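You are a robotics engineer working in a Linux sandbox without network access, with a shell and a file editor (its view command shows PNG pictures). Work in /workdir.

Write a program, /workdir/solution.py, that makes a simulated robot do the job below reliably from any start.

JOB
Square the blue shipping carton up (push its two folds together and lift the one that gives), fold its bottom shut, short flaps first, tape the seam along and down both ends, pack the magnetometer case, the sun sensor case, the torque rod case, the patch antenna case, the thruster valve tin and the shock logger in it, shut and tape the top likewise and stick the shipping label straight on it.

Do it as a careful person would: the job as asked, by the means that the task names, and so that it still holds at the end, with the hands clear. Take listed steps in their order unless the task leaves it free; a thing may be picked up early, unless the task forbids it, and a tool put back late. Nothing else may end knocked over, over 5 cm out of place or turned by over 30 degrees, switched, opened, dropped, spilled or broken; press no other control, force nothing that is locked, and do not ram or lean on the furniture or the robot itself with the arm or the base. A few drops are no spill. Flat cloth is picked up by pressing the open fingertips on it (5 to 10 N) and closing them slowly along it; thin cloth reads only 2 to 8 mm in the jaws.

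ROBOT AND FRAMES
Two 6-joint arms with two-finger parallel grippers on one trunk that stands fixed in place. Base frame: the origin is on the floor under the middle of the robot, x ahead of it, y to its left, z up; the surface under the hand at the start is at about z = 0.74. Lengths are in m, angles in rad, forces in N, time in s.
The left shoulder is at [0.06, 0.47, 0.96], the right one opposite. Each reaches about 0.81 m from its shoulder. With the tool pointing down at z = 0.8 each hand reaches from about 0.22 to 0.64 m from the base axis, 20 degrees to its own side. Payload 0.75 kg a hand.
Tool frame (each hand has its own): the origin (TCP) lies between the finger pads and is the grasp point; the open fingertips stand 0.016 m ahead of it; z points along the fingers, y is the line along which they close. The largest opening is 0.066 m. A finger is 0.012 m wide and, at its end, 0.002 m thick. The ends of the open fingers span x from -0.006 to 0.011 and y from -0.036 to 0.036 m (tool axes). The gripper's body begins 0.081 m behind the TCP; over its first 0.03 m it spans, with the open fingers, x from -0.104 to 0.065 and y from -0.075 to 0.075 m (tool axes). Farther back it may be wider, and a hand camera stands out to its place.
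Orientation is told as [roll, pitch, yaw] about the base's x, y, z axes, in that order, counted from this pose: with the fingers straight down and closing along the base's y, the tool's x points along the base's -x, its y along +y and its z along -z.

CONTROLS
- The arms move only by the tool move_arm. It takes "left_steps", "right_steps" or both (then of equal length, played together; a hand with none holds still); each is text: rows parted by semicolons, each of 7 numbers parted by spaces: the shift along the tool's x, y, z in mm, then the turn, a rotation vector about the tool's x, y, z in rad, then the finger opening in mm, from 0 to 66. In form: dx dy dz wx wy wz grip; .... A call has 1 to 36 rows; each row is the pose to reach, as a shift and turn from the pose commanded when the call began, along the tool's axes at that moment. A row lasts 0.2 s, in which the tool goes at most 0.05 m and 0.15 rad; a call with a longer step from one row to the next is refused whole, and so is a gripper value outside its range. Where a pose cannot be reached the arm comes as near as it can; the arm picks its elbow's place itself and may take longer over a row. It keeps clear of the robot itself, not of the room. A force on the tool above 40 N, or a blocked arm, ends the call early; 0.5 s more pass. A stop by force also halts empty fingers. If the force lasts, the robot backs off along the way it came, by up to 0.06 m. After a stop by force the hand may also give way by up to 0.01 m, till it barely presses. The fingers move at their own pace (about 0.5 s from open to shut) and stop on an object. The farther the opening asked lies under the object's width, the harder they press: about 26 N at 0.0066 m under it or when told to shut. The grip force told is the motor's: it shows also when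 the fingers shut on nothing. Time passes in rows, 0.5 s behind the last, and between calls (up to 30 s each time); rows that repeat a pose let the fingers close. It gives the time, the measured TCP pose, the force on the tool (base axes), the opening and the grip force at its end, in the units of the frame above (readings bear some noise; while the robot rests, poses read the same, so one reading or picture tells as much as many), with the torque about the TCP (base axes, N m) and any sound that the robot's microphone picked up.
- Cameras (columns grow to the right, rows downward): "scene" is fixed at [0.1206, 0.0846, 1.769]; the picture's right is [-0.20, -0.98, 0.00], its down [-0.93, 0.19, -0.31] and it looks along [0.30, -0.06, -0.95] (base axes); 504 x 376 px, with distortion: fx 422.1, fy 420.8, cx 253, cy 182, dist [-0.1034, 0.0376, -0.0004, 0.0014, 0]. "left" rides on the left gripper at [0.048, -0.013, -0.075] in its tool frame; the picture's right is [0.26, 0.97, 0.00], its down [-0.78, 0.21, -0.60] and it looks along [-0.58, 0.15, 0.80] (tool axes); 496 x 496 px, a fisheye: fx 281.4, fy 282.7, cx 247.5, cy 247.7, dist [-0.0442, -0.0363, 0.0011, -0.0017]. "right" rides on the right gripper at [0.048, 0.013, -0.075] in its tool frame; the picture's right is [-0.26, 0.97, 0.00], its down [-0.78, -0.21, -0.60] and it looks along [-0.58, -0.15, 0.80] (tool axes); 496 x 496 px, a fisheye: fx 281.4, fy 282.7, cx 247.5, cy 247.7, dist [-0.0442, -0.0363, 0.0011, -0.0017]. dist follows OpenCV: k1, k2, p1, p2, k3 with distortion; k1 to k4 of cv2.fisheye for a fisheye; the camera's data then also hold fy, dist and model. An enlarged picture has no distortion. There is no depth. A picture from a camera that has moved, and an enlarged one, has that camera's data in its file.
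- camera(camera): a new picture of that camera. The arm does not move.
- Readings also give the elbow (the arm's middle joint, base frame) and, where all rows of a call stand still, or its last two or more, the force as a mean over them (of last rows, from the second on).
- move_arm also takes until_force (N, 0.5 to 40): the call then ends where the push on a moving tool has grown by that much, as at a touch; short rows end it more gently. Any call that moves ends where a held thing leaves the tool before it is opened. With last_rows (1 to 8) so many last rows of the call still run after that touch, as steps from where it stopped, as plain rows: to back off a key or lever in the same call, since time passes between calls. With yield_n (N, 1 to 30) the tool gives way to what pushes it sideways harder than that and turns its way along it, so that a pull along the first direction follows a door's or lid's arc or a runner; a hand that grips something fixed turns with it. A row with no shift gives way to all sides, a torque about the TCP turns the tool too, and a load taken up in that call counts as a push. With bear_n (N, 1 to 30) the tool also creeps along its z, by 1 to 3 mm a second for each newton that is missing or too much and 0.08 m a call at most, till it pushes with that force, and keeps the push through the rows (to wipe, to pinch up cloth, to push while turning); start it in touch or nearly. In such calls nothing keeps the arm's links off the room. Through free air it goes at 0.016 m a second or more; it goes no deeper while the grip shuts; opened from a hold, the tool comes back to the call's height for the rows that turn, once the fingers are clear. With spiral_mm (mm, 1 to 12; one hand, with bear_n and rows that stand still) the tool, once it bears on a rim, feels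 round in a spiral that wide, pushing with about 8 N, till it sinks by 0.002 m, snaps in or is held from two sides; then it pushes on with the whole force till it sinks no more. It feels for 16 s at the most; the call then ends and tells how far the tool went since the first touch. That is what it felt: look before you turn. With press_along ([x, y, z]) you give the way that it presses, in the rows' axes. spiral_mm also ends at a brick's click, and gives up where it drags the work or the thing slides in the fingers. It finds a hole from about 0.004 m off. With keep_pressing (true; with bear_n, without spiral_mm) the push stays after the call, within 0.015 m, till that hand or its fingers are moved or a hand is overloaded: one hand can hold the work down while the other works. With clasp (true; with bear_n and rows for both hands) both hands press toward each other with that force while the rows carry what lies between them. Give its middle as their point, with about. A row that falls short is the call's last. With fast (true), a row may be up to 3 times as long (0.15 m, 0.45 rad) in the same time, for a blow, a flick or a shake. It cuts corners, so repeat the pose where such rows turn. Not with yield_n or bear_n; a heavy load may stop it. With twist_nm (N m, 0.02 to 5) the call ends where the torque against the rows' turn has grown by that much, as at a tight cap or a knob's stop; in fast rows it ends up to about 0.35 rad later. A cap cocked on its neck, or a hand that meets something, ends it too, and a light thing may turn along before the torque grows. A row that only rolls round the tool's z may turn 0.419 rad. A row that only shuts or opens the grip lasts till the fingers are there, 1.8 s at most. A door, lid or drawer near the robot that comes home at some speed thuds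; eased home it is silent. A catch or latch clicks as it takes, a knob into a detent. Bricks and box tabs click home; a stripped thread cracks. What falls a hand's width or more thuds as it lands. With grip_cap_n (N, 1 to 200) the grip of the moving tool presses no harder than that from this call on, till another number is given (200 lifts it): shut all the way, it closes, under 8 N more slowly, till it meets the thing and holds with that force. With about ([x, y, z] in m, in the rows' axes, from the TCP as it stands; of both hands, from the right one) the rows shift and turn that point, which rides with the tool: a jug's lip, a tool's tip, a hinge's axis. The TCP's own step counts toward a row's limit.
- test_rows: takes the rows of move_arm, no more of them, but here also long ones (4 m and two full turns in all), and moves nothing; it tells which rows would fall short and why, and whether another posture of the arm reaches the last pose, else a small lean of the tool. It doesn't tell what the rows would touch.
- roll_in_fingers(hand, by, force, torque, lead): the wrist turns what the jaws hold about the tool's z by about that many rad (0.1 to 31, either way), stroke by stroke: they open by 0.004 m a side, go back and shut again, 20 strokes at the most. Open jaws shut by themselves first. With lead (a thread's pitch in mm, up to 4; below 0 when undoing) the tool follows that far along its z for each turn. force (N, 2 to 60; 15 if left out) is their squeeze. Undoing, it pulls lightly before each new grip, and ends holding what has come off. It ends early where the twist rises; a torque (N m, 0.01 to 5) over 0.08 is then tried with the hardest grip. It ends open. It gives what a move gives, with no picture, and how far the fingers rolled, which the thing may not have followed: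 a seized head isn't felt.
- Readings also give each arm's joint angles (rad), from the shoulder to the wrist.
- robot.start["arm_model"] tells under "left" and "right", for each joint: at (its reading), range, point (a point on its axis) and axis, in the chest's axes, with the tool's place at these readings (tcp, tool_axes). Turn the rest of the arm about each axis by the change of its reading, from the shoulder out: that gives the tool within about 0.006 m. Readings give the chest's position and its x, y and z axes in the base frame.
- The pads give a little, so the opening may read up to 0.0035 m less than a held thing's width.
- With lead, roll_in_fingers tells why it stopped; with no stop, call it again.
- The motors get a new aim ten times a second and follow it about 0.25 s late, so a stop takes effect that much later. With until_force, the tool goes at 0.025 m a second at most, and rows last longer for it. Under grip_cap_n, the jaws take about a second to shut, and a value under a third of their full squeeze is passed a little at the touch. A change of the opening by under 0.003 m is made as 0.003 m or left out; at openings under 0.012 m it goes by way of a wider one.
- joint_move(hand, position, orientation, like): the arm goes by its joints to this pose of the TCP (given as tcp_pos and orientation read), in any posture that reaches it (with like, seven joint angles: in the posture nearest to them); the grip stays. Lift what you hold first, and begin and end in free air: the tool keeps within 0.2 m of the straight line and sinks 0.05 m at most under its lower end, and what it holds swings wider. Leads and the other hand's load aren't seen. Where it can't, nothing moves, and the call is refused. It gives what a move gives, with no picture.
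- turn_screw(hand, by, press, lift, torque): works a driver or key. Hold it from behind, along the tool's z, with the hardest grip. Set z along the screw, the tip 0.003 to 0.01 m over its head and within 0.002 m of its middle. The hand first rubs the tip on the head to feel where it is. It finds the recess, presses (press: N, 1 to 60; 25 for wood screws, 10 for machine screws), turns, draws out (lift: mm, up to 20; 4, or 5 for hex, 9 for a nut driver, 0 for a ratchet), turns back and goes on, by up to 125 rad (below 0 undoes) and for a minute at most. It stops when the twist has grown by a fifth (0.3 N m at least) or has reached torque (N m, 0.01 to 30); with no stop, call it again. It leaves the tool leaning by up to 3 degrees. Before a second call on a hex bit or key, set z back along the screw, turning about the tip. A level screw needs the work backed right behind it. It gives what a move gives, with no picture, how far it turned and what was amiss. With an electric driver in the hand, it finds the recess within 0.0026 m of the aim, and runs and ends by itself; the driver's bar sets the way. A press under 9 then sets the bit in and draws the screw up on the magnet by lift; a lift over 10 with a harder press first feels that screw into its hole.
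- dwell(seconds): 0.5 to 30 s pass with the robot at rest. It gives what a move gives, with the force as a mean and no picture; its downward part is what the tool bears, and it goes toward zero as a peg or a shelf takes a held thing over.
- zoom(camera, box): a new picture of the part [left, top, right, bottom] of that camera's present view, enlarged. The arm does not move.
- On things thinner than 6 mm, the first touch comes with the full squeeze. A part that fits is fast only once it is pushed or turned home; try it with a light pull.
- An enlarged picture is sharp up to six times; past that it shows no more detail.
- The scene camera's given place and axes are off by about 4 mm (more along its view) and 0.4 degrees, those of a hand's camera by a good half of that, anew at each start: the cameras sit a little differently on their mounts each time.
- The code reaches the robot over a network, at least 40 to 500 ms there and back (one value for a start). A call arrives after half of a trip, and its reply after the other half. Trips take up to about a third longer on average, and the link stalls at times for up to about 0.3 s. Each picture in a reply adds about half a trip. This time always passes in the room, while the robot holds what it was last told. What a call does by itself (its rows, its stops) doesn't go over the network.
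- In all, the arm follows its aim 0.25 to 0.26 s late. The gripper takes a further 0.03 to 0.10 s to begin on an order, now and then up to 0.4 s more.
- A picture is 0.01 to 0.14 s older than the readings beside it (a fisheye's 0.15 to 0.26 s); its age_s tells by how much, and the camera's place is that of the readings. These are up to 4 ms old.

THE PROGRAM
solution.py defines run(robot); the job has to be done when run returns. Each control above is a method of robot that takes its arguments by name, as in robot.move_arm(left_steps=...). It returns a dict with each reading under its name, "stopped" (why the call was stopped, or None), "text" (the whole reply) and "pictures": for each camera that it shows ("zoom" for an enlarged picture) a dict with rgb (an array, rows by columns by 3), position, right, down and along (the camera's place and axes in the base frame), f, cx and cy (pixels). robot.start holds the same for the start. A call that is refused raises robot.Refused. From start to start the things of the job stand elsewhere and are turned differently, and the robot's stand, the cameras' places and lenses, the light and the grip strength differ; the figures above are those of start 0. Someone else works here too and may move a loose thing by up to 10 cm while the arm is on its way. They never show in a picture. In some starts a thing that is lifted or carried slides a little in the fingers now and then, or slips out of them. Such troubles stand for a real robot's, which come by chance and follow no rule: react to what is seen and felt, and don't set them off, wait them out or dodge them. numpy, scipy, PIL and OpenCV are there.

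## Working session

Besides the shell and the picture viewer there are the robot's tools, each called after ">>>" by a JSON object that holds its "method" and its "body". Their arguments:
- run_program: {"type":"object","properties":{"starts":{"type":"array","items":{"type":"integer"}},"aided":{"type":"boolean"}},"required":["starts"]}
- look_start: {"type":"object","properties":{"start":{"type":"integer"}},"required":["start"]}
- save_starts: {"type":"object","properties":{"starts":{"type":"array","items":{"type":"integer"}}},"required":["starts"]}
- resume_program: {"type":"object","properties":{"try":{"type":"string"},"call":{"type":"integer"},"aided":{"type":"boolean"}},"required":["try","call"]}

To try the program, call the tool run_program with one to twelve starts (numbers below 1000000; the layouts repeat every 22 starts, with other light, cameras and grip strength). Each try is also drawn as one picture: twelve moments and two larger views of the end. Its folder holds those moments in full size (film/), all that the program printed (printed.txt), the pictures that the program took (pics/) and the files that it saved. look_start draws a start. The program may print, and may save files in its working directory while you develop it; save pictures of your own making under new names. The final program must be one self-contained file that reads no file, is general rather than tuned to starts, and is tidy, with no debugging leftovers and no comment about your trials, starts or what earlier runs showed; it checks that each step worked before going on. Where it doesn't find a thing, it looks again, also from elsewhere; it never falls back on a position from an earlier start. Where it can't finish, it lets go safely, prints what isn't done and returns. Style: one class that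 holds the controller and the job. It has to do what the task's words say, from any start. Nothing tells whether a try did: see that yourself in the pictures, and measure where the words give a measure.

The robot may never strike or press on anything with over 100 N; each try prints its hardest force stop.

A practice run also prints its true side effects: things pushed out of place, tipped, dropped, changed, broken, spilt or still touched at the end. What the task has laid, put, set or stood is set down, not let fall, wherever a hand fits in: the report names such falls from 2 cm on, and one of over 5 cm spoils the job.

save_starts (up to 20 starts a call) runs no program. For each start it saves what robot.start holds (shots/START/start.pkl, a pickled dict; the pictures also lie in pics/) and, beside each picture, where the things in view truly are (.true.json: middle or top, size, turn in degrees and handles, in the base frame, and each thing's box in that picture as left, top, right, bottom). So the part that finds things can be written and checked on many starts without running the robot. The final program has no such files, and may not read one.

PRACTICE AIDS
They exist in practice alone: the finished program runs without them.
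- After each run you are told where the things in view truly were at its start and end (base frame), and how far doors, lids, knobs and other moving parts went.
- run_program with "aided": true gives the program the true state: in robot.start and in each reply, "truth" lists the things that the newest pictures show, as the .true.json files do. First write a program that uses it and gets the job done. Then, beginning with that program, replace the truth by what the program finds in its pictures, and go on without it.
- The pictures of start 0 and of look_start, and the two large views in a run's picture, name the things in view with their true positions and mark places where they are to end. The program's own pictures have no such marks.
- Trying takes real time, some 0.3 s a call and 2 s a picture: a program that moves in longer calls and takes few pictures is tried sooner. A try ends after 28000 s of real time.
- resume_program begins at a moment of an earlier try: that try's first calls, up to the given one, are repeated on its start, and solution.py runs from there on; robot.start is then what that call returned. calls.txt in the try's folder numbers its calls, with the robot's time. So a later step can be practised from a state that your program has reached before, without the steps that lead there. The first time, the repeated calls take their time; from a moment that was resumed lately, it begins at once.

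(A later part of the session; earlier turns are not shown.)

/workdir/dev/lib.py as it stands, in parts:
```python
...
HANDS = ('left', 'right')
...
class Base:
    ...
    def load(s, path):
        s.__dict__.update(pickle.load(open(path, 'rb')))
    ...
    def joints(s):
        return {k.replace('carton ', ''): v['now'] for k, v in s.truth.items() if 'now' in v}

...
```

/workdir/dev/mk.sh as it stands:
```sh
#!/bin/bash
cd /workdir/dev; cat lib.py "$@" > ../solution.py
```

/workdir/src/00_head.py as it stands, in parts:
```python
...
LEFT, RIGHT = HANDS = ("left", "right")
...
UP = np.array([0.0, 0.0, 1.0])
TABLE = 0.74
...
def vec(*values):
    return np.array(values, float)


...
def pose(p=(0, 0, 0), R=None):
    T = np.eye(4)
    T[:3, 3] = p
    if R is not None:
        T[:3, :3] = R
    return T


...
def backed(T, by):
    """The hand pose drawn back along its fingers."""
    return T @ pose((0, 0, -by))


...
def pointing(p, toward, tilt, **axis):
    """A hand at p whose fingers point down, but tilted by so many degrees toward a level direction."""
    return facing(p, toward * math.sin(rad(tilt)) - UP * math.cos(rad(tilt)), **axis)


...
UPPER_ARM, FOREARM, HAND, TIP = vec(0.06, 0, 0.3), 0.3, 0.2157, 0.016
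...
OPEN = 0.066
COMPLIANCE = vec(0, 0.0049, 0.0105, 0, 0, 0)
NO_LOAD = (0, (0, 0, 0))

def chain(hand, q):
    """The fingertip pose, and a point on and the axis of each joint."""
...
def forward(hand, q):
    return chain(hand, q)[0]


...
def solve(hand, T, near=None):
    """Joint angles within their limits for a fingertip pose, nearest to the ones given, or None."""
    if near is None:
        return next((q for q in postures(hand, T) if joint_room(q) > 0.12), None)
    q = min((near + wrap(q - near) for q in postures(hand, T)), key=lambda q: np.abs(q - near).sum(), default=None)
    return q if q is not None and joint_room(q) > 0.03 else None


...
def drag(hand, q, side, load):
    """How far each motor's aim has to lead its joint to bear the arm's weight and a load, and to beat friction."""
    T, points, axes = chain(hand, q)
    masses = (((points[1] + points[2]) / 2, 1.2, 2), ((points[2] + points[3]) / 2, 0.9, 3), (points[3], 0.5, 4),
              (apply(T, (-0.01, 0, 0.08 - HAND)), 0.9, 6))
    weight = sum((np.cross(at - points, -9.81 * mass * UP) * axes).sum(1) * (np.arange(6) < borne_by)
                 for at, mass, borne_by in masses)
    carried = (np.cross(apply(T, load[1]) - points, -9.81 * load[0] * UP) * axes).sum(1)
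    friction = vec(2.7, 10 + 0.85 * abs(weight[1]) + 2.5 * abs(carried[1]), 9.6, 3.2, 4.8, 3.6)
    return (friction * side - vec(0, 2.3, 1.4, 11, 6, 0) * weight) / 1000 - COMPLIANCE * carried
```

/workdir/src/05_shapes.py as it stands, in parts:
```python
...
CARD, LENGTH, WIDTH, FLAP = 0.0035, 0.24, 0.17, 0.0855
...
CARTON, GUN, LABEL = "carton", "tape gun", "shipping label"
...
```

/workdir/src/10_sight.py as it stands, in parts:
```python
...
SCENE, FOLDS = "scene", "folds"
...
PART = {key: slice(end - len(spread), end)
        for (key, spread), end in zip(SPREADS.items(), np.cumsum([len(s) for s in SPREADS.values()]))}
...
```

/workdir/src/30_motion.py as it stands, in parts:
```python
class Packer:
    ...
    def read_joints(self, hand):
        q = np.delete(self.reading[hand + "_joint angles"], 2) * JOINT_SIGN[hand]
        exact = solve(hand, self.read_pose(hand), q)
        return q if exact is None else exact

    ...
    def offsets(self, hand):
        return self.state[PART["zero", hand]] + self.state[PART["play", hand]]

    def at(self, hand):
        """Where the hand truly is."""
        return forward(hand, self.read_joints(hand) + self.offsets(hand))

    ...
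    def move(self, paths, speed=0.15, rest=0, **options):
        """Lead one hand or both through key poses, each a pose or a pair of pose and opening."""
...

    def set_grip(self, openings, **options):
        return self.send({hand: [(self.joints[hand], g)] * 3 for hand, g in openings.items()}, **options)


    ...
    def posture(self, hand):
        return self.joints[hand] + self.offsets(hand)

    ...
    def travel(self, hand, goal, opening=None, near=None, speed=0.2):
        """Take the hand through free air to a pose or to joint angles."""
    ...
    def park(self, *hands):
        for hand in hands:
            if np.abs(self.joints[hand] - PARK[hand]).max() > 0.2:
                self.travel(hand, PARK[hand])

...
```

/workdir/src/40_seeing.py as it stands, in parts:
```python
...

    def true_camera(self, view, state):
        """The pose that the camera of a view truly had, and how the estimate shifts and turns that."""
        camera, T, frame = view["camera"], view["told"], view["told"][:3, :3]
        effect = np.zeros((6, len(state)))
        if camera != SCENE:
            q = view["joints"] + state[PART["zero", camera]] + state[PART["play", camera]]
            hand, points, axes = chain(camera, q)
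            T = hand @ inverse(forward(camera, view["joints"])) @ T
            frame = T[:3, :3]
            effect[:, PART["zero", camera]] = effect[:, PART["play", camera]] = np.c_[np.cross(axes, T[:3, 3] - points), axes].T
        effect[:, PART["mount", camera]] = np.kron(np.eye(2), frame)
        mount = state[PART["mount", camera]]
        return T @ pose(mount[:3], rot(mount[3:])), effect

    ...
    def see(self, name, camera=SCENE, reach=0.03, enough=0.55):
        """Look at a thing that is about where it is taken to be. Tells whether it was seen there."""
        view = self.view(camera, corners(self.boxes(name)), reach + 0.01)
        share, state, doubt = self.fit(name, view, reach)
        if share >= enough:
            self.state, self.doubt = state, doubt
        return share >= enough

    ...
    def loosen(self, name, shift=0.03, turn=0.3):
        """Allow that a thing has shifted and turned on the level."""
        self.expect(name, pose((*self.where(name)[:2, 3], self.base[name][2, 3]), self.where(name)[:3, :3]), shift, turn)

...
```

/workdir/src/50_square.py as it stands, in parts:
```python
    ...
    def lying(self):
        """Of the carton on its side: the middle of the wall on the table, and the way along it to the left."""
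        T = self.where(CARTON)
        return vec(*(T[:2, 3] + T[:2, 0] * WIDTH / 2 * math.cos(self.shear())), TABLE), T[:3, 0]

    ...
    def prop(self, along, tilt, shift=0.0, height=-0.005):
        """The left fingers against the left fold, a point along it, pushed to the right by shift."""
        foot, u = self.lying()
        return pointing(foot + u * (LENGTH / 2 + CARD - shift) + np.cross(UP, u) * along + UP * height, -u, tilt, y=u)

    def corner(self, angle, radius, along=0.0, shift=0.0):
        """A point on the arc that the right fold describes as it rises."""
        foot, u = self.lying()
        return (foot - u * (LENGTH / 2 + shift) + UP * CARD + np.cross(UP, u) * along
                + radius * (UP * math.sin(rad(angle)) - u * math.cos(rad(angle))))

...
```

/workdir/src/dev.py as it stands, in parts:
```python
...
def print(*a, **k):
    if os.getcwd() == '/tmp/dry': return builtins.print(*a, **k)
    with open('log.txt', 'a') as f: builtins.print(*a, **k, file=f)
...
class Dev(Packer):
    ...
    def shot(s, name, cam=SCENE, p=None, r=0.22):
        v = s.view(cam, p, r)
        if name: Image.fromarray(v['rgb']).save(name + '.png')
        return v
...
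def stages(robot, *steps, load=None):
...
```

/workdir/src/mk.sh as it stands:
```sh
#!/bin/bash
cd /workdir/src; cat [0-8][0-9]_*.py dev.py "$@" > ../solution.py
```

```bash
cd /workdir/runs; for d in 011_start2; do sed -n '/^def run/,$p' $d/solution.py | cut -c1-260; cut -c1-250 $d/printed.txt | head -22; done
```

```text
def run(robot):
    s = Base(robot)
    c=s.truth['carton']; C=V(*c['centre']); C[2]=0.74; a=rad(c['yaw']); ex=V(math.cos(a),math.sin(a),0); ey=np.cross(UP,ex)
    def T(t): return frame(ex*math.sin(rad(t))-UP*math.cos(rad(t)), y=-ex)
    RL=T(25); RR=T(-22)
    L=C-ex*0.135; Rr=C+ex*0.305
    s.go(left=at(L+UP*0.12,RL),right=at(Rr+UP*0.2,RR),grips={'left':0,'right':0})
    s.go(left=at(L+UP*0.02,RL),right=at(Rr+UP*0.02,RR))
    s.settle(left=at(L+UP*0.02,RL),right=at(Rr+UP*0.02,RR))
    for h in HANDS:
        s.go(**{h:(s.cmd[h][0]-UP*0.04,None)},until_force=5); print(s.tip(h))
    s.save('c1')
    zl=s.tip('left')[2]; zr=s.tip('right')[2]
    L=C-ex*0.110; L[2]=zl-0.007; Rr=C+ex*0.295; Rr[2]=zr+0.0085
    s.go(left=at(L,RL),right=at(Rr,RR),step=0.01); s.settle(right=at(Rr,RR),tol=0.001); s.show(); print(s.tip('left'),s.tip('right'))
    for i,(d,u) in enumerate([(0.015,0),(0.025,0),(0.03,0.005),(0.032,0.015),(0.034,0.03),(0.038,0.045)]):
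        r=s.go(left=at(L+ex*d*0.3,RL),right=at(Rr-ex*d+UP*u,RR),step=0.003); s.show(); s.view('a%d'%i,C+ex*0.08,0.22); print(s.tip('left'),s.tip('right'), s.truth['carton']['tilt'], s.joints()['left wall'])
        if r['stopped']: break
[0.445 0.206 0.735]
[ 0.348 -0.223  0.741]
checkpoint c1 call 5
[9] t=12.7  | l [0.447 0.192 0.75 ] e[2.4 5.3 6.8] r[ 0.2 -0.1  0.4] F[-3.4  8.2  6.5] g0.0 | r [ 0.352 -0.221  0.765] e[ -3.5  -7.2 -13.6] r[-1.1  1.4  0.7] F[ 2.4 -5.5 -3.1] g0.0
[0.445 0.186 0.735] [ 0.353 -0.215  0.75 ]
[10] t=14.5  | l [0.45  0.194 0.749] e[ 6.5 11.6  6.5] r[ 0.4 -0.5  0.4] F[-3.9 14.   9.2] g0.0 | r [ 0.353 -0.218  0.761] e[ -0.7 -12.3  -3.8] r[-0.6  0.1  0.3] F[ -7.7 -16.4   2.8] g0.0
[0.448 0.187 0.735] [ 0.354 -0.212  0.746] 0 2.0
[12] t=16.3  | l [0.453 0.197 0.749] e[10.4 17.4  6.6] r[ 0.6 -0.7  0.8] F[-2.  17.7 13. ] g0.0 | r [ 0.355 -0.214  0.76 ] e[ -0.5 -18.3  -4.4] r[-1.   0.5 -0.1] F[-10.5 -26.9   7.6] g0.0
[0.452 0.19  0.735] [ 0.357 -0.209  0.745] 0 2.0
[14] t=17.9  | l [0.455 0.198 0.749] e[12.3 20.   6.4] r[ 0.7 -0.8  1.1] F[-2.5 21.8 12.4] g0.0 | r [ 0.356 -0.212  0.761] e[ -1.3 -21.4  -8.7] r[-1.4  0.7 -0.1] F[-10.2 -26.9   2.7] g0.0
[0.453 0.192 0.735] [ 0.357 -0.207  0.746] 0 2.1
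[16] t=19.7  | l [0.456 0.199 0.75 ] e[14.2 21.5  6.8] r[ 0.9 -1.   1.3] F[-1.  20.8  8.4] g0.0 | r [ 0.352 -0.21   0.762] e[ -5.7 -20.6 -18. ] r[-2.1  2.1 -0.7] F[ -5.7 -20.6  -2.4] g0.0
[0.455 0.193 0.735] [ 0.353 -0.204  0.747] 0 2.3
[18] t=21.9  | l [0.457 0.199 0.75 ] e[14.6 22.1  6.7] r[ 0.9 -1.   1.4] F[-1.5 21.   9.1] g0.0 | r [ 0.35  -0.208  0.772] e[ -7.5 -20.9 -23. ] r[-2.4  2.7 -0.6] F[ -5.2 -18.3  -4.6] g0.0
[0.455 0.193 0.735] [ 0.351 -0.203  0.757] 0 5.6
[20] t=24.1  | l [0.457 0.199 0.749] e[15.3 23.   6.6] r[ 0.9 -1.   1.4] F[-0.7 21.4 10.3] g0.0 | r [ 0.352 -0.206  0.786] e[ -6.8 -22.7 -23.6] r[-2.7  2.8 -0.5] F[ -5.6 -21.9  -2.6] g0.0
[0.456 0.192 0.735] [ 0.353 -0.201  0.771] 0 10.5
```

```bash
cd /workdir/src; cat > y2.py <<'E'
def trial(s):
    s.quiet = 1; s.show0 = s.show; s.show = lambda t='': None
    def shear():
        s.shot(None, SCENE, (0.4, -0.05, 0.76), 0.25); return [v['now'] for k, v in s.truth.items() if 'left wall' in k or 'right wall' in k] + [0]
    for lt, rt, dz in ((25, 22, -0.006), (35, 22, -0.006), (35, 0, -0.006), (35, 10, -0.006), (35, 40, -0.001), (15, 0, -0.006), (42, 0, -0.006)):
        s.loosen(CARTON); s.park(*HANDS); s.see(CARTON); u = s.lying()[1]
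        R = lambda a, by, dz=dz: pointing(s.corner(a, WIDTH + CARD + by) + UP * dz, u, rt, y=u)
        s.travel(LEFT, s.prop(0, lt, -0.01, 0.05), 0); s.travel(RIGHT, R(2, 0.01, 0.04), 0)
        s.loosen(CARTON, 0.004, 0.03); s.see(CARTON, LEFT, 0.01); s.see(CARTON, RIGHT, 0.01); o = f'trial {lt} {rt} {dz}:'
        s.move({LEFT: s.prop(0, lt, -0.01, -0.001), RIGHT: R(2, 0.01)}, 0.05)
        s.move({LEFT: s.prop(0, lt, 0.004, -0.001), RIGHT: R(2, -0.004)}, 0.03)
        for sq in np.arange(0.004, 0.0141, 0.002):
            s.move({LEFT: s.prop(0, lt, sq, -0.001), RIGHT: R(5, -sq)}, 0.03); F = (s.reading['left_force'][1] - s.reading['right_force'][1]) / 2; a = shear(); o += f' {F:.0f}N>{max(a)}'
            if max(a) > 3: break
        print(o); s.show0()
        s.move({RIGHT: R(2, -0.003)}, 0.03); s.move({LEFT: [s.prop(0, lt, -0.01, 0), s.prop(0, lt, -0.01, 0.05)], RIGHT: [R(2, 0.01), R(2, 0.01, 0.04)]}, 0.05)
        s.move({RIGHT: [R(2, -0.08, 0.04), R(2, -0.08, -0.012), R(2, -0.08, 0.04)]}, 0.05); print('  flat', shear())
def run(robot): stages(robot, trial, load='cal')
E
./mk.sh y2.py; ./dry.py 5 | tail -5
```

```text
trial 15 0 -0.006: -0N>2.0 -0N>2.0 -0N>2.0 -0N>2.0 -0N>2.0 -0N>2.0
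  flat [2.0, 0]
trial 42 0 -0.006: -0N>2.0 -0N>2.0 -0N>2.0 -0N>2.0 -0N>2.0 -0N>2.0
  flat [2.0, 0]
dry end 5 244.7000000000002
```

>>> {"method": "resume_program", "body": {"try": "058_start5", "call": 43, "aided": true}}

```text
start 5: the program ran to its end; ended at 334 s after 187 calls; force stops 0; side effects: none; picture: runs/059_start5/film.png
truly, at the start (base frame, m): blue shipping carton middle [0.358, 0.023, 0.742], turned -89.0 degrees; magnetometer case middle [0.479, 0.206, 0.754], turned -82.0 degrees; blue shipping carton inside top [0.314, 0.022, 0.828], turned -89.0 degrees; sun sensor case middle [0.447, 0.36, 0.753], turned 106.0 degrees; torque rod case middle [0.589, 0.177, 0.754], turned -20.0 degrees; patch antenna case middle [0.486, 0.456, 0.751], turned 139.0 degrees; thruster valve tin middle [0.39, 0.237, 0.756], turned 4.0 degrees; shock logger middle [0.347, 0.336, 0.75], turned 145.0 degrees; shipping label middle [0.727, -0.324, 0.815], turned -91.0 degrees; blue shipping carton back wall middle [0.362, -0.147, 0.752], turned to 178.0 degrees (shut 90.0, open 0.0); blue shipping carton back bottom flap middle [0.268, -0.149, 0.752], turned to 0.0 degrees (shut 90.0, open 0.0); blue shipping carton left wall middle [0.357, 0.058, 0.749], turned to 2.0 degrees (shut 90.0, open 0.0); blue shipping carton front bottom flap middle [0.264, 0.021, 0.742], turned to 0.0 degrees (shut 90.0, open 0.0); blue shipping carton back top flap middle [0.456, -0.145, 0.752], turned to 0.0 degrees (shut 90.0, open 0.0); blue shipping carton left bottom flap middle [0.267, 0.056, 0.749], turned to 0.0 degrees (shut 90.0, open 0.0); blue shipping carton front top flap middle [0.452, 0.025, 0.742], turned to 0.0 degrees (shut 90.0, open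 0.0)
truly, at the end (base frame, m): blue shipping carton middle [0.4, 0.009, 0.742], turned -96.0 degrees; magnetometer case middle [0.479, 0.206, 0.754], turned -82.0 degrees; blue shipping carton inside top [0.355, 0.014, 0.828], turned -96.0 degrees; sun sensor case middle [0.447, 0.36, 0.753], turned 106.0 degrees; torque rod case middle [0.589, 0.177, 0.754], turned -20.0 degrees; patch antenna case middle [0.486, 0.456, 0.751], turned 139.0 degrees; thruster valve tin middle [0.371, 0.238, 0.756], turned 1.0 degrees; shock logger middle [0.347, 0.336, 0.75], turned 145.0 degrees; shipping label middle [0.727, -0.324, 0.815], turned -91.0 degrees; blue shipping carton back wall middle [0.382, -0.16, 0.752], turned to 178.0 degrees (shut 90.0, open 0.0); blue shipping carton back bottom flap middle [0.289, -0.15, 0.752], turned to 0.0 degrees (shut 90.0, open 0.0); blue shipping carton left wall middle [0.403, 0.044, 0.749], turned to 2.0 degrees (shut 90.0, open 0.0); blue shipping carton back top flap middle [0.476, -0.169, 0.752], turned to 0.0 degrees (shut 90.0, open 0.0); blue shipping carton left bottom flap middle [0.314, 0.054, 0.749], turned to 0.0 degrees (shut 90.0, open 0.0); blue shipping carton left top flap middle [0.493, 0.035, 0.749], turned to -0.0 degrees (shut 90.0, open 0.0); blue shipping carton front bottom flap middle [0.306, 0.019, 0.742], turned to 0.1 degrees (shut 90.0, open 0.0)
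truly, parts that move: blue shipping carton back wall turns from 90 (shut) to 0 (open) degrees: 178 at the start, 178 to 178 on the way, 178 at the end; blue shipping carton back bottom flap turns from 90 (shut) to 0 (open) degrees: 0 at the start, 0 to 0 on the way, 0 at the end; blue shipping carton left wall turns from 90 (shut) to 0 (open) degrees: 2 at the start, 2 to 2 on the way, 2 at the end; blue shipping carton front bottom flap turns from 90 (shut) to 0 (open) degrees: 0 at the start, 0 to 0.1 on the way, 0.1 at the end; blue shipping carton back top flap turns from 90 (shut) to 0 (open) degrees: 0 at the start, 0 to 0 on the way, 0 at the end; blue shipping carton left bottom flap turns from 90 (shut) to 0 (open) degrees: 0 at the start, 0 to 0 on the way, 0 at the end; blue shipping carton front top flap turns from 90 (shut) to 0 (open) degrees: 0 at the start, 0 to 0.4 on the way, 0.3 at the end; blue shipping carton left top flap turns from 90 (shut) to 0 (open) degrees: 0 at the start, 0 to 0 on the way, -0 at the end
```

```bash
cd /workdir/runs; cut -c1-170 $(ls -d * | tail -1)/log.txt
```

```text
from /workdir/runs/058_start5/cal.pkl
== trial
trial 25 22 -0.006: 8N>2.0 12N>2.0 13N>2.0 18N>2.0 21N>2.0 24N>2.0
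[64] t=89  | l [0.364 0.146 0.74 ] e[ 5 12  1] F[-10  26  18] g0.0 | r [ 0.374 -0.269  0.746] e[  4 -15  -5] F[ -4 -21   3] g0.0
  flat [2.0, 2.0, 0]
trial 35 22 -0.006: 7N>2.0 12N>2.0 13N>2.0 17N>2.0 20N>2.0 23N>2.0
[91] t=127  | l [0.382 0.145 0.74 ] e[ 9 12  1] F[-8 24 16] g0.0 | r [ 0.375 -0.271  0.747] e[  3 -15  -5] F[ -6 -21   2] g0.0
  flat [2.0, 2.0, 0]
trial 35 0 -0.006: 10N>2.0 13N>2.0 16N>2.0 18N>2.0 20N>2.0 23N>2.0
[118] t=166  | l [0.392 0.143 0.74 ] e[ 9 13  1] F[-7 24 14] g0.0 | r [ 0.376 -0.277  0.746] e[  0 -19  -5] F[ -6 -22   2] g0.0
  flat [2.0, 2.0, 0]
trial 35 10 -0.006: 9N>2.0 12N>2.0 14N>2.0 16N>2.0 19N>2.0 22N>2.0
[145] t=205  | l [0.4   0.141 0.74 ] e[ 9 13  1] F[-7 22 14] g0.0 | r [ 0.375 -0.276  0.747] e[ -1 -16  -5] F[ -6 -22   2] g0.0
  flat [2.0, 2.0, 0]
trial 35 40 -0.001: 7N>2.0 10N>2.0 15N>2.0 17N>2.0 19N>2.0 21N>2.0
[172] t=244  | l [0.402 0.14  0.739] e[ 8 13  0] F[-8 22 13] g0.0 | r [ 0.386 -0.277  0.752] e[  4 -16  -5] F[ -5 -20   3] g0.0
  flat [2.0, 2.0, 0]
trial 15 0 -0.006: 8N>2.0 10N>2.0 12N>2.0 15N>2.0 18N>2.0 18N>2.0
[199] t=284  | l [0.408 0.136 0.739] e[ 4 13  0] F[-8 20 10] g0.0 | r [ 0.376 -0.279  0.748] e[  0 -15  -3] F[ -6 -17   2] g0.0
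  flat [2.0, 2.0, 0]
trial 42 0 -0.006: 9N>2.0 12N>2.0 15N>2.0 18N>2.0 20N>2.0 21N>2.0
[226] t=324  | l [0.421 0.134 0.739] e[ 7 14  0] F[-10  24  14] g0.0 | r [ 0.373 -0.281  0.747] e[ -2 -15  -4] F[ -8 -19   1] g0.0
  flat [2.0, 2.0, 0]
 truth ([0.4, 0.009, 0.742], -96.0, 0) bw=178 bbf=0 lw=2 fbf=0 btf=0 lbf=0 ftf=0 ltf=-0 rw=2 rbf=0 gun ([0.456, -0.418, 0.769], -6.0, 0)
```

```bash
cd /workdir/src; cat > y2.py <<'E'
def trial(s):
    s.quiet = 1; s.show0 = s.show; s.show = lambda t='': None; L = []
    def shear():
        for h in HANDS: L.append(dict(h=h, cmd=solve(h, s.sent[h], s.joints[h]), got=s.read_joints(h), F=s.reading[h + '_force'], M=s.reading[h + '_ft_torque']))
        pickle.dump(L, open('stiff.pkl', 'wb'))
        s.shot(None, SCENE, (0.4, -0.05, 0.76), 0.25); return max([v['now'] for k, v in s.truth.items() if 'left wall' in k or 'right wall' in k] + [0])
    for lt, lh, rt, dz in ((35, 0.002, 40, -0.002), (35, 0.002, 22, -0.006), (25, 0.004, 22, -0.006), (35, -0.001, 40, 0.001), (35, -0.001, 40, -0.004)):
        s.loosen(CARTON); s.park(*HANDS); s.see(CARTON); u = s.lying()[1]; w = np.cross(UP, u)
        R = lambda a, by, dz=dz, t=rt: pointing(s.corner(a, WIDTH + CARD + by, 0.2 * min(0, by) * -1) + UP * dz, u, t, y=u)
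        P = lambda sq, t=lt: s.prop(0.6 * sq, t, sq, lh)
        s.travel(LEFT, s.prop(0, lt, -0.01, 0.05), 0); s.travel(RIGHT, R(2, 0.01, 0.04), 0)
        s.loosen(CARTON, 0.004, 0.03); s.see(CARTON, LEFT, 0.01); s.see(CARTON, RIGHT, 0.01); o = f'trial {lt} {lh} {rt} {dz}:'
        s.move({LEFT: s.prop(0, lt, -0.01, lh), RIGHT: R(2, 0.01)}, 0.05)
        s.move({LEFT: P(0.004), RIGHT: R(2, -0.004)}, 0.03); s.show0()
        for sq, a, dl, dr in ((0.01, 3, 0, 0), (0.014, 4, 0, 0), (0.018, 5, 0, 0), (0.018, 7, 0, -10), (0.018, 9, -10, -10), (0.018, 9, 0, 0), (0.021, 9, 0, 0)):
            if not s.move({LEFT: P(sq, lt + dl), RIGHT: R(a, -sq, dz, rt + dr)}, 0.03): break
            F = (s.reading['left_force'][1] - s.reading['right_force'][1]) / 2; a = shear(); o += f' {F:.0f}N>{a}'
            if a > 3: break
        print(o); s.show0()
        s.move({LEFT: P(0.004), RIGHT: R(2, -0.003)}, 0.03); s.move({LEFT: [s.prop(0, lt, -0.01, 0), s.prop(0, lt, -0.01, 0.05)], RIGHT: [R(2, 0.01), R(2, 0.01, 0.04)]}, 0.05)
        s.move({RIGHT: [R(2, -0.08, 0.04), R(2, -0.08, -0.012), R(2, -0.08, 0.04)]}, 0.05); print('  flat', shear())
def run(robot): stages(robot, trial, load='cal')
E
./mk.sh y2.py; ./dry.py 5 | tail -3
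```

```text
trial 35 -0.001 40 -0.004: -0N>2.0 -0N>2.0 -0N>2.0 -0N>2.0 -0N>2.0 -0N>2.0 -0N>2.0
  flat 2.0
dry end 5 187.4
```

>>> {"method": "resume_program", "body": {"try": "058_start5", "call": 43, "aided": true}}

```text
start 5: the program ran to its end; ended at 252 s after 118 calls; force stops 1, the hardest at 50 N; side effects: ship carton is still touched; picture: runs/060_start5/film.png
truly, at the start (base frame, m): blue shipping carton middle [0.358, 0.023, 0.742], turned -89.0 degrees; magnetometer case middle [0.479, 0.206, 0.754], turned -82.0 degrees; blue shipping carton inside top [0.314, 0.022, 0.828], turned -89.0 degrees; sun sensor case middle [0.447, 0.36, 0.753], turned 106.0 degrees; torque rod case middle [0.589, 0.177, 0.754], turned -20.0 degrees; patch antenna case middle [0.486, 0.456, 0.751], turned 139.0 degrees; thruster valve tin middle [0.39, 0.237, 0.756], turned 4.0 degrees; shock logger middle [0.347, 0.336, 0.75], turned 145.0 degrees; shipping label middle [0.727, -0.324, 0.815], turned -91.0 degrees; blue shipping carton back wall middle [0.362, -0.147, 0.752], turned to 178.0 degrees (shut 90.0, open 0.0); blue shipping carton back bottom flap middle [0.268, -0.149, 0.752], turned to 0.0 degrees (shut 90.0, open 0.0); blue shipping carton left wall middle [0.357, 0.058, 0.749], turned to 2.0 degrees (shut 90.0, open 0.0); blue shipping carton front bottom flap middle [0.264, 0.021, 0.742], turned to 0.0 degrees (shut 90.0, open 0.0); blue shipping carton back top flap middle [0.456, -0.145, 0.752], turned to 0.0 degrees (shut 90.0, open 0.0); blue shipping carton left bottom flap middle [0.267, 0.056, 0.749], turned to 0.0 degrees (shut 90.0, open 0.0); blue shipping carton front top flap middle [0.452, 0.025, 0.742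], turned to 0.0 degrees (shut 90.0, open 0.0)
truly, at the end (base frame, m): blue shipping carton middle [0.403, 0.06, 0.776], turned -92.0 degrees; magnetometer case middle [0.479, 0.212, 0.754], turned -86.0 degrees; blue shipping carton inside top [0.358, 0.049, 0.862], turned -92.0 degrees; sun sensor case middle [0.447, 0.36, 0.753], turned 106.0 degrees; torque rod case middle [0.589, 0.177, 0.754], turned -20.0 degrees; patch antenna case middle [0.486, 0.456, 0.751], turned 139.0 degrees; thruster valve tin middle [0.395, 0.248, 0.756], turned -3.0 degrees; shock logger middle [0.347, 0.336, 0.75], turned 145.0 degrees; shipping label middle [0.727, -0.324, 0.815], turned -91.0 degrees; blue shipping carton back wall middle [0.398, -0.11, 0.762], turned to 178.0 degrees (shut 90.0, open 0.0); blue shipping carton left wall middle [0.404, 0.094, 0.787], turned to 2.0 degrees (shut 90.0, open 0.0); blue shipping carton back bottom flap middle [0.304, -0.107, 0.763], turned to -0.6 degrees (shut 90.0, open 0.0); blue shipping carton left top flap middle [0.494, 0.091, 0.787], turned to -0.3 degrees (shut 90.0, open 0.0); blue shipping carton left bottom flap middle [0.314, 0.096, 0.787], turned to -0.0 degrees (shut 90.0, open 0.0); blue shipping carton back top flap middle [0.492, -0.112, 0.762], turned to -0.4 degrees (shut 90.0, open 0.0); blue shipping carton front top flap middle [0.497, 0.057, 0.776], turned to 0.7 degrees (shut 90.0, open 0.0)
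truly, parts that move: blue shipping carton back wall turns from 90 (shut) to 0 (open) degrees: 178 at the start, 172.2 to 178 on the way, 178 at the end; blue shipping carton back bottom flap turns from 90 (shut) to 0 (open) degrees: 0 at the start, -0.6 to 0 on the way, -0.6 at the end; blue shipping carton left wall turns from 90 (shut) to 0 (open) degrees: 2 at the start, 2 to 7.8 on the way, 2 at the end; blue shipping carton front bottom flap turns from 90 (shut) to 0 (open) degrees: 0 at the start, 0 to 0.4 on the way, 0.3 at the end; blue shipping carton back top flap turns from 90 (shut) to 0 (open) degrees: 0 at the start, -0.4 to 0 on the way, -0.4 at the end; blue shipping carton left bottom flap turns from 90 (shut) to 0 (open) degrees: 0 at the start, 0 to 0 on the way, -0 at the end; blue shipping carton front top flap turns from 90 (shut) to 0 (open) degrees: 0 at the start, 0 to 0.7 on the way, 0.7 at the end; blue shipping carton left top flap turns from 90 (shut) to 0 (open) degrees: 0 at the start, -0.3 to 0 on the way, -0.3 at the end
```

```bash
cd /workdir/runs; d=$(ls -d * | tail -1); cut -c1-150 $d/log.txt; cat > ../dev/fit3.py <<'E'
exec(open('/workdir/dev/off.py').read())
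L=pickle.load(open(sys.argv[1],'rb')); X=[];Y=[]
for l in L:
    T,P,A=chain(l['h'],l['got']); p=backed(T,TIP)[:3,3]
    X.append((np.cross(p-P,l['F'])*A).sum(1)+A@l['M']); Y.append(l['got']-l['cmd']+drag(l['h'],l['got'],np.zeros(6),NO_LOAD))
X=np.array(X);Y=np.array(Y)
for j in range(6): c=np.polyfit(X[:,j],Y[:,j],1); print(j,c.round(4),X[:,j].std().round(2),np.std(Y[:,j]-np.polyval(c,X[:,j])).round(4))
E
python3 ../dev/fit3.py $PWD/$d/stiff.pkl
```

```text
from /workdir/runs/058_start5/cal.pkl
== trial
[52] t=83  | l [0.361 0.15  0.74 ] e[ 2  5 -2] F[-4  7  2] g0.0 | r [ 0.375 -0.268  0.746] e[ 2 -4 -1] F[-5 -7  4] g0.0
trial 35 0.002 40 -0.002: 15N>2.0 21N>2.0 27N>2.0 29N>2.0 24N>7.8
[62] t=90  | l [0.363 0.148 0.741] e[11 17 -1] F[-1 24  3] g0.0 | r [ 0.38  -0.267  0.762] e[ 11 -19  -4] F[  1 -24  -4] g0.0
  flat 2.0
[77] t=122  | l [0.367 0.164 0.743] e[1 0 1] F[-5  5  5] g0.0 | r [ 0.404 -0.245  0.744] e[ 2 -2  0] F[-4 -5  2] g0.0
trial 35 0.002 22 -0.006: 15N>2.0 21N>2.0
[84] t=127  | l [0.368 0.163 0.743] e[0 0 0] F[ 1  0 -1] g0.0 | r [ 0.407 -0.246  0.747] e[0 0 0] F[ 1  0 -1] g0.0
  flat 2.0
[99] t=159  | l [0.385 0.171 0.743] e[ 1  3 -1] F[-4  7  3] g0.0 | r [ 0.408 -0.243  0.743] e[ 2 -3  0] F[-5 -7  2] g0.0
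trial 25 0.004 22 -0.006: 11N>2.0 17N>2.0 21N>3.0 21N>4.7
[107] t=164  | l [0.386 0.169 0.742] e[ 9 16 -2] F[-4 22 11] g0.0 | r [ 0.408 -0.247  0.752] e[  6 -21  -5] F[ -2 -20  -1] g0.0
  flat 2.0
[122] t=197  | l [0.4   0.174 0.739] e[3 4 0] F[-5  8  6] g0.0 | r [ 0.406 -0.244  0.75 ] e[ 2 -4  0] F[-4 -7  3] g0.0
trial 35 -0.001 40 0.001: 13N>2.1 19N>2.8 24N>3.2
[128] t=200  | l [0.402 0.173 0.739] e[14 18  0] F[-3 26 18] g0.0 | r [ 0.413 -0.245  0.753] e[ 11 -20  -5] F[  1 -22  -3] g0.0
  flat 2.1
[143] t=233  | l [0.415 0.172 0.739] e[3 4 0] F[-8  9  8] g0.0 | r [ 0.404 -0.244  0.744] e[ 1 -4 -1] F[-4 -5  2] g0.0
trial 35 -0.001 40 -0.004: 10N>2.0 14N>2.0 19N>2.0 19N>2.0 20N>2.0 20N>2.0 24N>2.0
[157] t=243  | l [0.417 0.174 0.739] e[15 22  0] F[ 0 26 18] g0.0 | r [ 0.405 -0.241  0.756] e[  5 -20  -7] F[ -5 -23   2] g0.0
  flat 2.0
 truth ([0.403, 0.06, 0.776], -92.0, 8) bw=178 bbf=-1 lw=2 fbf=0 btf=-0 lbf=-0 ftf=1 ltf=-0 rw=2 rbf=1 gun ([0.456, -0.417, 0.769], -9.0, 0)
0 [0.006 0.   ] 5.53 0.0033
1 [0.006 0.006] 2.52 0.0086
2 [ 0.004 -0.001] 1.99 0.0034
3 [0.011 0.001] 1.37 0.0064
4 [0.005 0.001] 1.13 0.0056
5 [ 0.077 -0.001] 0.11 0.0068
```

```bash
cd /workdir/runs; d=$(ls -d * | tail -1); cat >> ../dev/fit3.py <<'E'
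import itertools
H=np.array([l['h'] for l in L])
for h in HANDS:
  print(h)
  for x,y in list(zip(X[H==h],Y[H==h]))[:11]: print(x.round(1),(y*1000).round(0))
E
python3 ../dev/fit3.py $PWD/$d/stiff.pkl | tail -24
```

```text
left
[ 3.6 -2.8  2.8  0.8 -0.1  0.1] [ 30. -16.  14.   9.   6.  11.]
[ 5.4 -3.8  3.6  1.1 -0.4  0.2] [ 39. -17.  16.   7.   4.  17.]
[ 7.1 -5.4  4.5  1.5 -0.4  0.3] [ 48. -19.  17.  16.   2.  13.]
[ 7.5 -3.2  5.6  1.7 -0.8  0.2] [ 47. -19.  16.  18.   2.  15.]
[ 6.8  1.8  6.   1.8 -0.1  0.2] [ 46.  12.  24.   9. -10.  26.]
[ 0.7  1.2 -0.   0.1 -0.8  0. ] [ 2. 16.  2. -3. -8.  6.]
[ 3.  -2.8  4.3  1.   0.4  0.1] [ 21. -19.  12.   8.   7.  13.]
[ 5.1 -5.2  5.4  1.4  0.5  0.2] [ 33. -20.  14.  14.  11.  19.]
[ 0.2  0.7 -0.3 -0.1 -0.4 -0. ] [-2. 14. -5.  8. -5. -3.]
[2.5 0.8 3.9 1.  0.8 0.1] [ 21. -16.  13.  12.   4.   5.]
[ 4.6 -1.   4.2  1.4  0.7  0.1] [ 31. -17.  15.  15.   5.   7.]
right
[-4.6  1.6  0.8 -0.8 -2.3 -0.1] [-31.  19.  -1. -14.   0.  -8.]
[-6.6  1.5  0.6 -1.1 -3.2 -0.1] [-42.  22.  -5. -17.  -8. -12.]
[-7.8  1.3  0.2 -1.2 -3.7 -0.3] [-49.  19.  -1. -25. -16. -10.]
[-8.   2.6  3.8 -2.5 -2.7 -0.1] [-52.  22.  17. -18. -17. -16.]
[-7.9  2.4  3.3 -2.4 -3.  -0.1] [-48.  19.  16. -15. -31. -20.]
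[-0.1  0.8 -0.9  0.3 -0.7  0. ] [-1. 18. -7. 12. -3. -8.]
[-3.5  2.2  2.1 -1.3 -0.7 -0. ] [-21.  23.   7. -10.  -0.  -3.]
[-5.2  2.7  2.1 -1.7 -1.2 -0. ] [-32.  24.   8. -13.  -9. -12.]
[ 0.3  1.1  0.9 -0.1  0.1 -0. ] [ 1. 17.  7. -5. -5.  8.]
[-2.9  2.3  2.3 -1.2 -0.5 -0.1] [-23.  22.   8. -14.  -1.  -8.]
[-5.4  2.   2.1 -1.7 -1.  -0. ] [-33.  22.  10. -19.  -9. -10.]
```

```bash
cd /workdir/src; python3 - <<'E'
s=open('00_head.py').read()
s=s.replace("COMPLIANCE = vec(0, 0.0049, 0.0105, 0, 0, 0)\n","COMPLIANCE = vec(0.0062, 0.005, 0.0045, 0.011, 0.008, 0.05)  # rad a N m\n").replace("- COMPLIANCE * carried","- vec(0, 0.0049, 0.0105, 0, 0, 0) * carried")
open('00_head.py','w').write(s)
s=open('30_motion.py').read()
s=s.replace('''    def set_grip(''','''    def pressing(self, hand, T, force):
        """The aim that makes the soft arm push with a force while its fingertips are at a pose."""
        q = solve(hand, T, self.posture(hand))
        if q is None:
            return T
        _, points, axes = chain(hand, q)
        return forward(hand, q + COMPLIANCE * (np.cross(T[:3, 3] - points, force) * axes).sum(1))

    def set_grip(''').replace("\n\n\n    # ----","\n\n    # ----")
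open('30_motion.py','w').write(s)
s=open('40_seeing.py').read()
s=s.replace('''    def true_camera(''','''    def touches(self, hand, height):
        """Correct the estimate by the height that the fingertips are known to have."""
        T, points, axes = chain(hand, self.read_joints(hand) + self.offsets(hand))
        slope = np.zeros(len(self.state))
        slope[PART["zero", hand]] = slope[PART["play", hand]] = np.cross(axes, T[:3, 3] - points)[:, 2]
        gain = self.doubt @ slope / (slope @ self.doubt @ slope + 0.0003 ** 2)
        self.state += gain * (height - T[2, 3])
        self.doubt -= np.outer(gain, slope @ self.doubt)

    def true_camera(''')
open('40_seeing.py','w').write(s)
E
cat > y2.py <<'E'
def trial(s):
    s.quiet = 1; s.show0 = s.show; s.show = lambda t='': None
    def shear():
        s.shot(None, SCENE, (0.4, -0.05, 0.76), 0.25); return max([v['now'] for k, v in s.truth.items() if 'left wall' in k or 'right wall' in k] + [0])
    for lt, lh, rt, dz in ((35, 0.0015, 28, -0.002), (35, 0.0015, 28, 0), (35, 0.0015, 28, 0.002), (35, 0.0035, 28, 0), (25, 0.0035, 28, 0.001), (25, 0.0015, 28, 0.001), (35, 0.0025, 20, 0.001)):
        s.loosen(CARTON); s.park(*HANDS); s.see(CARTON); u = s.lying()[1]; w = np.cross(UP, u)
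        R = lambda a, by, dz=dz, t=rt: pointing(s.corner(a, WIDTH + CARD + by) + UP * dz, u, t, y=u)
        P = lambda sq, lh=lh: s.prop(0, lt, sq, lh)
        s.travel(LEFT, P(-0.01, 0.05), 0); s.travel(RIGHT, R(2, 0.01, 0.04), 0)
        s.loosen(CARTON, 0.004, 0.03); s.see(CARTON, LEFT, 0.01); s.see(CARTON, RIGHT, 0.01); o = f'trial {lt} {lh} {rt} {dz}:'
        s.move({LEFT: P(-0.01, -0.003), RIGHT: R(2, 0.01, -0.013)}, 0.04, rest=1); o += f" touch {s.at(LEFT)[2,3]:.4f} {s.at(RIGHT)[2,3]:.4f} {s.reading['left_force'][2]:.0f} {s.reading['right_force'][2]:.0f}"
        s.touches(LEFT, TABLE + 0.0008); s.touches(RIGHT, TABLE + 0.0008)
        s.move({LEFT: [P(-0.008), P(0)], RIGHT: [R(2, 0.008), R(2, 0)]}, 0.02)
        for f, a in ((8, 2), (12, 3), (16, 4), (20, 5), (24, 6), (28, 7)):
            if not s.move({LEFT: s.pressing(LEFT, P(0), -u * f), RIGHT: s.pressing(RIGHT, R(a, 0), u * f)}, 0.03): break
            F = (s.reading['left_force'][1] - s.reading['right_force'][1]) / 2; a = shear(); o += f' {F:.0f}N>{a}'
            if f == 8: o += f' (z {s.at(LEFT)[2,3]:.4f} {s.at(RIGHT)[2,3]:.4f})'
            if a > 3: break
        print(o); print('     off', ((s.at(LEFT) - P(0))[:3, 3] * 1000).round(), ((s.at(RIGHT) - R(2, 0))[:3, 3] * 1000).round())
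        s.move({LEFT: P(0.003), RIGHT: R(2, -0.003)}, 0.03); s.move({LEFT: [P(-0.01), P(-0.01, 0.05)], RIGHT: [R(2, 0.01), R(2, 0.01, 0.04)]}, 0.05)
        if shear() > 2.05: s.move({RIGHT: [R(2, -0.08, 0.04), R(2, -0.08, -0.008), R(2, -0.08, 0.04)]}, 0.05)
def run(robot): stages(robot, trial, load='cal')
E
./mk.sh y2.py; ./dry.py 5 | tail -3
```

```text
trial 35 0.0025 20 0.001: touch 0.7370 0.7369 1 -1 -0N>2.0 (z 0.7474 0.7531) -0N>2.0 -0N>2.0 -0N>2.0 -0N>2.0 -0N>2.0
     off [ -5. -29.  18.] [-3. 26. 24.]
dry end 5 207.4000000000001
```

>>> {"method": "resume_program", "body": {"try": "058_start5", "call": 43, "aided": true}}

```text
start 5: the program ran to its end; ended at 290 s after 143 calls; force stops 0; side effects: none; picture: runs/061_start5/film.png
truly, at the start (base frame, m): blue shipping carton middle [0.358, 0.023, 0.742], turned -89.0 degrees; magnetometer case middle [0.479, 0.206, 0.754], turned -82.0 degrees; blue shipping carton inside top [0.314, 0.022, 0.828], turned -89.0 degrees; sun sensor case middle [0.447, 0.36, 0.753], turned 106.0 degrees; torque rod case middle [0.589, 0.177, 0.754], turned -20.0 degrees; patch antenna case middle [0.486, 0.456, 0.751], turned 139.0 degrees; thruster valve tin middle [0.39, 0.237, 0.756], turned 4.0 degrees; shock logger middle [0.347, 0.336, 0.75], turned 145.0 degrees; shipping label middle [0.727, -0.324, 0.815], turned -91.0 degrees; blue shipping carton back wall middle [0.362, -0.147, 0.752], turned to 178.0 degrees (shut 90.0, open 0.0); blue shipping carton back bottom flap middle [0.268, -0.149, 0.752], turned to 0.0 degrees (shut 90.0, open 0.0); blue shipping carton left wall middle [0.357, 0.058, 0.749], turned to 2.0 degrees (shut 90.0, open 0.0); blue shipping carton front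 bottom flap middle [0.264, 0.021, 0.742], turned to 0.0 degrees (shut 90.0, open 0.0); blue shipping carton back top flap middle [0.456, -0.145, 0.752], turned to 0.0 degrees (shut 90.0, open 0.0); blue shipping carton left bottom flap middle [0.267, 0.056, 0.749], turned to 0.0 degrees (shut 90.0, open 0.0); blue shipping carton front top flap middle [0.452, 0.025, 0.742], turned to 0.0 degrees (shut 90.0, open 0.0)
truly, at the end (base frame, m): blue shipping carton middle [0.374, 0.017, 0.742], turned -92.0 degrees; magnetometer case middle [0.479, 0.206, 0.754], turned -82.0 degrees; blue shipping carton inside top [0.33, 0.018, 0.828], turned -92.0 degrees; sun sensor case middle [0.447, 0.36, 0.753], turned 106.0 degrees; torque rod case middle [0.589, 0.177, 0.754], turned -20.0 degrees; patch antenna case middle [0.486, 0.456, 0.751], turned 139.0 degrees; thruster valve tin middle [0.395, 0.241, 0.756], turned 4.0 degrees; shock logger middle [0.347, 0.336, 0.75], turned 145.0 degrees; shipping label middle [0.727, -0.324, 0.815], turned -91.0 degrees; blue shipping carton back wall middle [0.367, -0.153, 0.752], turned to 178.0 degrees (shut 90.0, open 0.0); blue shipping carton back bottom flap middle [0.273, -0.149, 0.752], turned to 0.0 degrees (shut 90.0, open 0.0); blue shipping carton left wall middle [0.376, 0.052, 0.749], turned to 2.0 degrees (shut 90.0, open 0.0); blue shipping carton back top flap middle [0.461, -0.157, 0.752], turned to 0.0 degrees (shut 90.0, open 0.0); blue shipping carton left bottom flap middle [0.286, 0.055, 0.749], turned to 0.0 degrees (shut 90.0, open 0.0); blue shipping carton left top flap middle [0.466, 0.048, 0.749], turned to 0.0 degrees (shut 90.0, open 0.0); blue shipping carton front bottom flap middle [0.281, 0.021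, 0.742], turned to 0.0 degrees (shut 90.0, open 0.0)
truly, parts that move: blue shipping carton back wall turns from 90 (shut) to 0 (open) degrees: 178 at the start, 176.3 to 178 on the way, 178 at the end; blue shipping carton back bottom flap turns from 90 (shut) to 0 (open) degrees: 0 at the start, 0 to 0 on the way, 0 at the end; blue shipping carton left wall turns from 90 (shut) to 0 (open) degrees: 2 at the start, 2 to 3.7 on the way, 2 at the end; blue shipping carton front bottom flap turns from 90 (shut) to 0 (open) degrees: 0 at the start, 0 to 0 on the way, 0 at the end; blue shipping carton back top flap turns from 90 (shut) to 0 (open) degrees: 0 at the start, 0 to 0 on the way, 0 at the end; blue shipping carton left bottom flap turns from 90 (shut) to 0 (open) degrees: 0 at the start, 0 to 0 on the way, 0 at the end; blue shipping carton front top flap turns from 90 (shut) to 0 (open) degrees: 0 at the start, 0 to 0 on the way, 0 at the end; blue shipping carton left top flap turns from 90 (shut) to 0 (open) degrees: 0 at the start, 0 to 0 on the way, 0 at the end
```

>>> {"method": "resume_program", "body": {"try": "058_start9", "call": 43, "aided": true}}

```text
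start 9: the program ran to its end; ended at 349 s after 180 calls; force stops 0; side effects: none; picture: runs/062_start9/film.png
truly, at the start (base frame, m): blue shipping carton middle [0.349, -0.078, 0.742], turned -73.0 degrees; magnetometer case middle [0.572, -0.044, 0.754], turned -29.0 degrees; blue shipping carton inside top [0.306, -0.091, 0.828], turned -73.0 degrees; sun sensor case middle [0.438, 0.152, 0.753], turned 23.0 degrees; torque rod case middle [0.387, 0.322, 0.754], turned -88.0 degrees; patch antenna case middle [0.525, 0.33, 0.751], turned 83.0 degrees; thruster valve tin middle [0.591, 0.186, 0.756], turned 72.0 degrees; shock logger middle [0.433, 0.23, 0.75], turned 7.0 degrees; shipping label middle [0.687, -0.4, 0.815], turned -109.0 degrees; blue shipping carton left bottom flap middle [0.252, -0.07, 0.749], turned to 0.0 degrees (shut 90.0, open 0.0); blue shipping carton front bottom flap middle [0.259, -0.105, 0.742], turned to 0.0 degrees (shut 90.0, open 0.0); blue shipping carton left wall middle [0.338, -0.044, 0.749], turned to 2.0 degrees (shut 90.0, open 0.0); blue shipping carton left top flap middle [0.425, -0.019, 0.749], turned to 0.0 degrees (shut 90.0, open 0.0); blue shipping carton back bottom flap middle [0.307, -0.268, 0.752], turned to 0.0 degrees (shut 90.0, open 0.0); blue shipping carton front top flap middle [0.438, -0.051, 0.742], turned to 0.0 degrees (shut 90.0, open 0.0); blue shipping carton back wall middle [0.397, -0.241, 0.752], turned to 178.0 degrees (shut 90.0, open 0.0)
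truly, at the end (base frame, m): blue shipping carton middle [0.357, -0.114, 0.742], turned -72.0 degrees; magnetometer case middle [0.572, -0.044, 0.754], turned -29.0 degrees; blue shipping carton inside top [0.314, -0.128, 0.828], turned -72.0 degrees; sun sensor case middle [0.438, 0.152, 0.753], turned 23.0 degrees; torque rod case middle [0.387, 0.322, 0.754], turned -88.0 degrees; patch antenna case middle [0.525, 0.33, 0.751], turned 83.0 degrees; thruster valve tin middle [0.591, 0.186, 0.756], turned 72.0 degrees; shock logger middle [0.433, 0.23, 0.75], turned 7.0 degrees; shipping label middle [0.687, -0.4, 0.815], turned -109.0 degrees; red tape gun middle [0.449, -0.504, 0.769], turned 8.0 degrees; blue shipping carton right wall middle [0.42, -0.309, 0.745], turned to 2.0 degrees (shut 90.0, open 0.0); blue shipping carton left wall middle [0.346, -0.08, 0.749], turned to 2.0 degrees (shut 90.0, open 0.0); blue shipping carton back wall middle [0.409, -0.275, 0.752], turned to 178.0 degrees (shut 90.0, open 0.0); blue shipping carton right bottom flap middle [0.334, -0.337, 0.745], turned to 0.0 degrees (shut 90.0, open 0.0); blue shipping carton left top flap middle [0.431, -0.053, 0.749], turned to 0.0 degrees (shut 90.0, open 0.0); blue shipping carton left bottom flap middle [0.26, -0.108, 0.749], turned to 0.0 degrees (shut 90.0, open 0.0)
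truly, parts that move: blue shipping carton left bottom flap turns from 90 (shut) to 0 (open) degrees: 0 at the start, 0 to 0 on the way, 0 at the end; blue shipping carton front bottom flap turns from 90 (shut) to 0 (open) degrees: 0 at the start, 0 to 0.1 on the way, 0.1 at the end; blue shipping carton left wall turns from 90 (shut) to 0 (open) degrees: 2 at the start, 2 to 2 on the way, 2 at the end; blue shipping carton left top flap turns from 90 (shut) to 0 (open) degrees: 0 at the start, 0 to 0 on the way, 0 at the end; blue shipping carton back bottom flap turns from 90 (shut) to 0 (open) degrees: 0 at the start, 0 to 0 on the way, 0 at the end; blue shipping carton front top flap turns from 90 (shut) to 0 (open) degrees: 0 at the start, 0 to 0 on the way, 0 at the end; blue shipping carton back wall turns from 90 (shut) to 0 (open) degrees: 178 at the start, 178 to 178 on the way, 178 at the end; blue shipping carton back top flap turns from 90 (shut) to 0 (open) degrees: 0 at the start, 0 to 0 on the way, 0 at the end
```

```bash
cd /workdir/runs; for d in $(ls -d * | tail -2); do cut -c1-150 $d/log.txt; done
```

```text
from /workdir/runs/058_start5/cal.pkl
== trial
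trial 35 0.0015 28 -0.002: touch 0.7399 0.7420 12 26 12N>2.0 (z 0.7424 0.7469) 16N>3.4
     off [ 1. -1.  1.] [1. 0. 3.]
trial 35 0.0015 28 0: touch 0.7407 0.7412 12 22 11N>2.1 (z 0.7421 0.7492) 14N>3.3
     off [ 2. -1.  1.] [2. 1. 3.]
trial 35 0.0015 28 0.002: touch 0.7412 0.7408 9 21 12N>2.0 (z 0.7434 0.7522) 1N>2.0 1N>2.0 0N>2.0 1N>2.0 0N>2.0
     off [ -7. -30.  18.] [-4. 26. 25.]
trial 35 0.0035 28 0: touch 0.7420 0.7408 11 13 1N>2.0 (z 0.7497 0.7509) 1N>2.0 0N>2.0 0N>2.0 1N>2.0 0N>2.0
     off [ -7. -30.  20.] [-5. 25. 22.]
trial 25 0.0035 28 0.001: touch 0.7398 0.7410 10 19 7N>2.0 (z 0.7450 0.7506) 14N>3.7
     off [ 2. -2.  2.] [3. 1. 5.]
trial 25 0.0015 28 0.001: touch 0.7403 0.7410 11 18 10N>2.2 (z 0.7430 0.7510) 13N>3.7
     off [ 1. -1.  3.] [2. 2. 5.]
trial 35 0.0025 20 0.001: touch 0.7423 0.7409 10 16 11N>2.6 (z 0.7433 0.7512) 15N>3.6
     off [ 1. -1.  2.] [2. 1. 3.]
 truth ([0.374, 0.017, 0.742], -92.0, 0) bw=178 bbf=0 lw=2 fbf=0 btf=0 lbf=0 ftf=0 ltf=0 rw=3 rbf=0 gun ([0.46, -0.418, 0.769], -12.0, 0)
from /workdir/runs/058_start9/cal.pkl
== trial
trial 35 0.0015 28 -0.002: touch 0.7391 0.7521 4 23 1N>2.0 (z 0.7494 0.7487) -0N>2.0 -0N>2.0 0N>2.0 0N>2.0 -0N>2.0
     off [  3. -30.  32.] [-20.  32.  16.]
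trial 35 0.0015 28 0: touch 0.7403 0.7480 9 18 0N>2.0 (z 0.7498 0.7502) 0N>2.0 -0N>2.0 -0N>2.0 0N>2.0 -0N>2.0
     off [  4. -30.  31.] [-19.  35.  14.]
trial 35 0.0015 28 0.002: touch 0.7405 0.7455 9 16 -0N>2.0 (z 0.7514 0.7521) 0N>2.0 0N>2.0 0N>2.0 0N>2.0 -0N>2.0
     off [  5. -30.  31.] [-19.  34.  13.]
trial 35 0.0035 28 0: touch 0.7405 0.7422 6 10 -1N>2.0 (z 0.7539 0.7492) 0N>2.0 0N>2.0 -0N>2.0 -0N>2.0 0N>2.0
     off [  7. -27.  33.] [-19.  36.  13.]
trial 25 0.0035 28 0.001: touch 0.7405 0.7407 6 7 -0N>2.0 (z 0.7551 0.7514) -1N>2.0 0N>2.0 1N>2.0 1N>2.0 1N>2.0
     off [ 12. -34.  37.] [-20.  35.  13.]
trial 25 0.0015 28 0.001: touch 0.7405 0.7400 7 9 1N>2.0 (z 0.7512 0.7504) 0N>2.0 0N>2.0 -0N>2.0 0N>2.0 1N>2.0
     off [ 14. -34.  38.] [-19.  35.  13.]
trial 35 0.0025 20 0.001: touch 0.7412 0.7366 12 1 0N>2.0 (z 0.7506 0.7503) -0N>2.0 1N>2.0 0N>2.0 -0N>2.0 0N>2.0
     off [  6. -27.  35.] [-19.  34.  13.]
 truth ([0.357, -0.114, 0.742], -72.0, 0) lbf=0 fbf=0 lw=2 ltf=0 bbf=0 ftf=0 bw=178 btf=0 rw=2 rbf=0 rtf=0 gun ([0.449, -0.504, 0.769], 8.0, 0)
```

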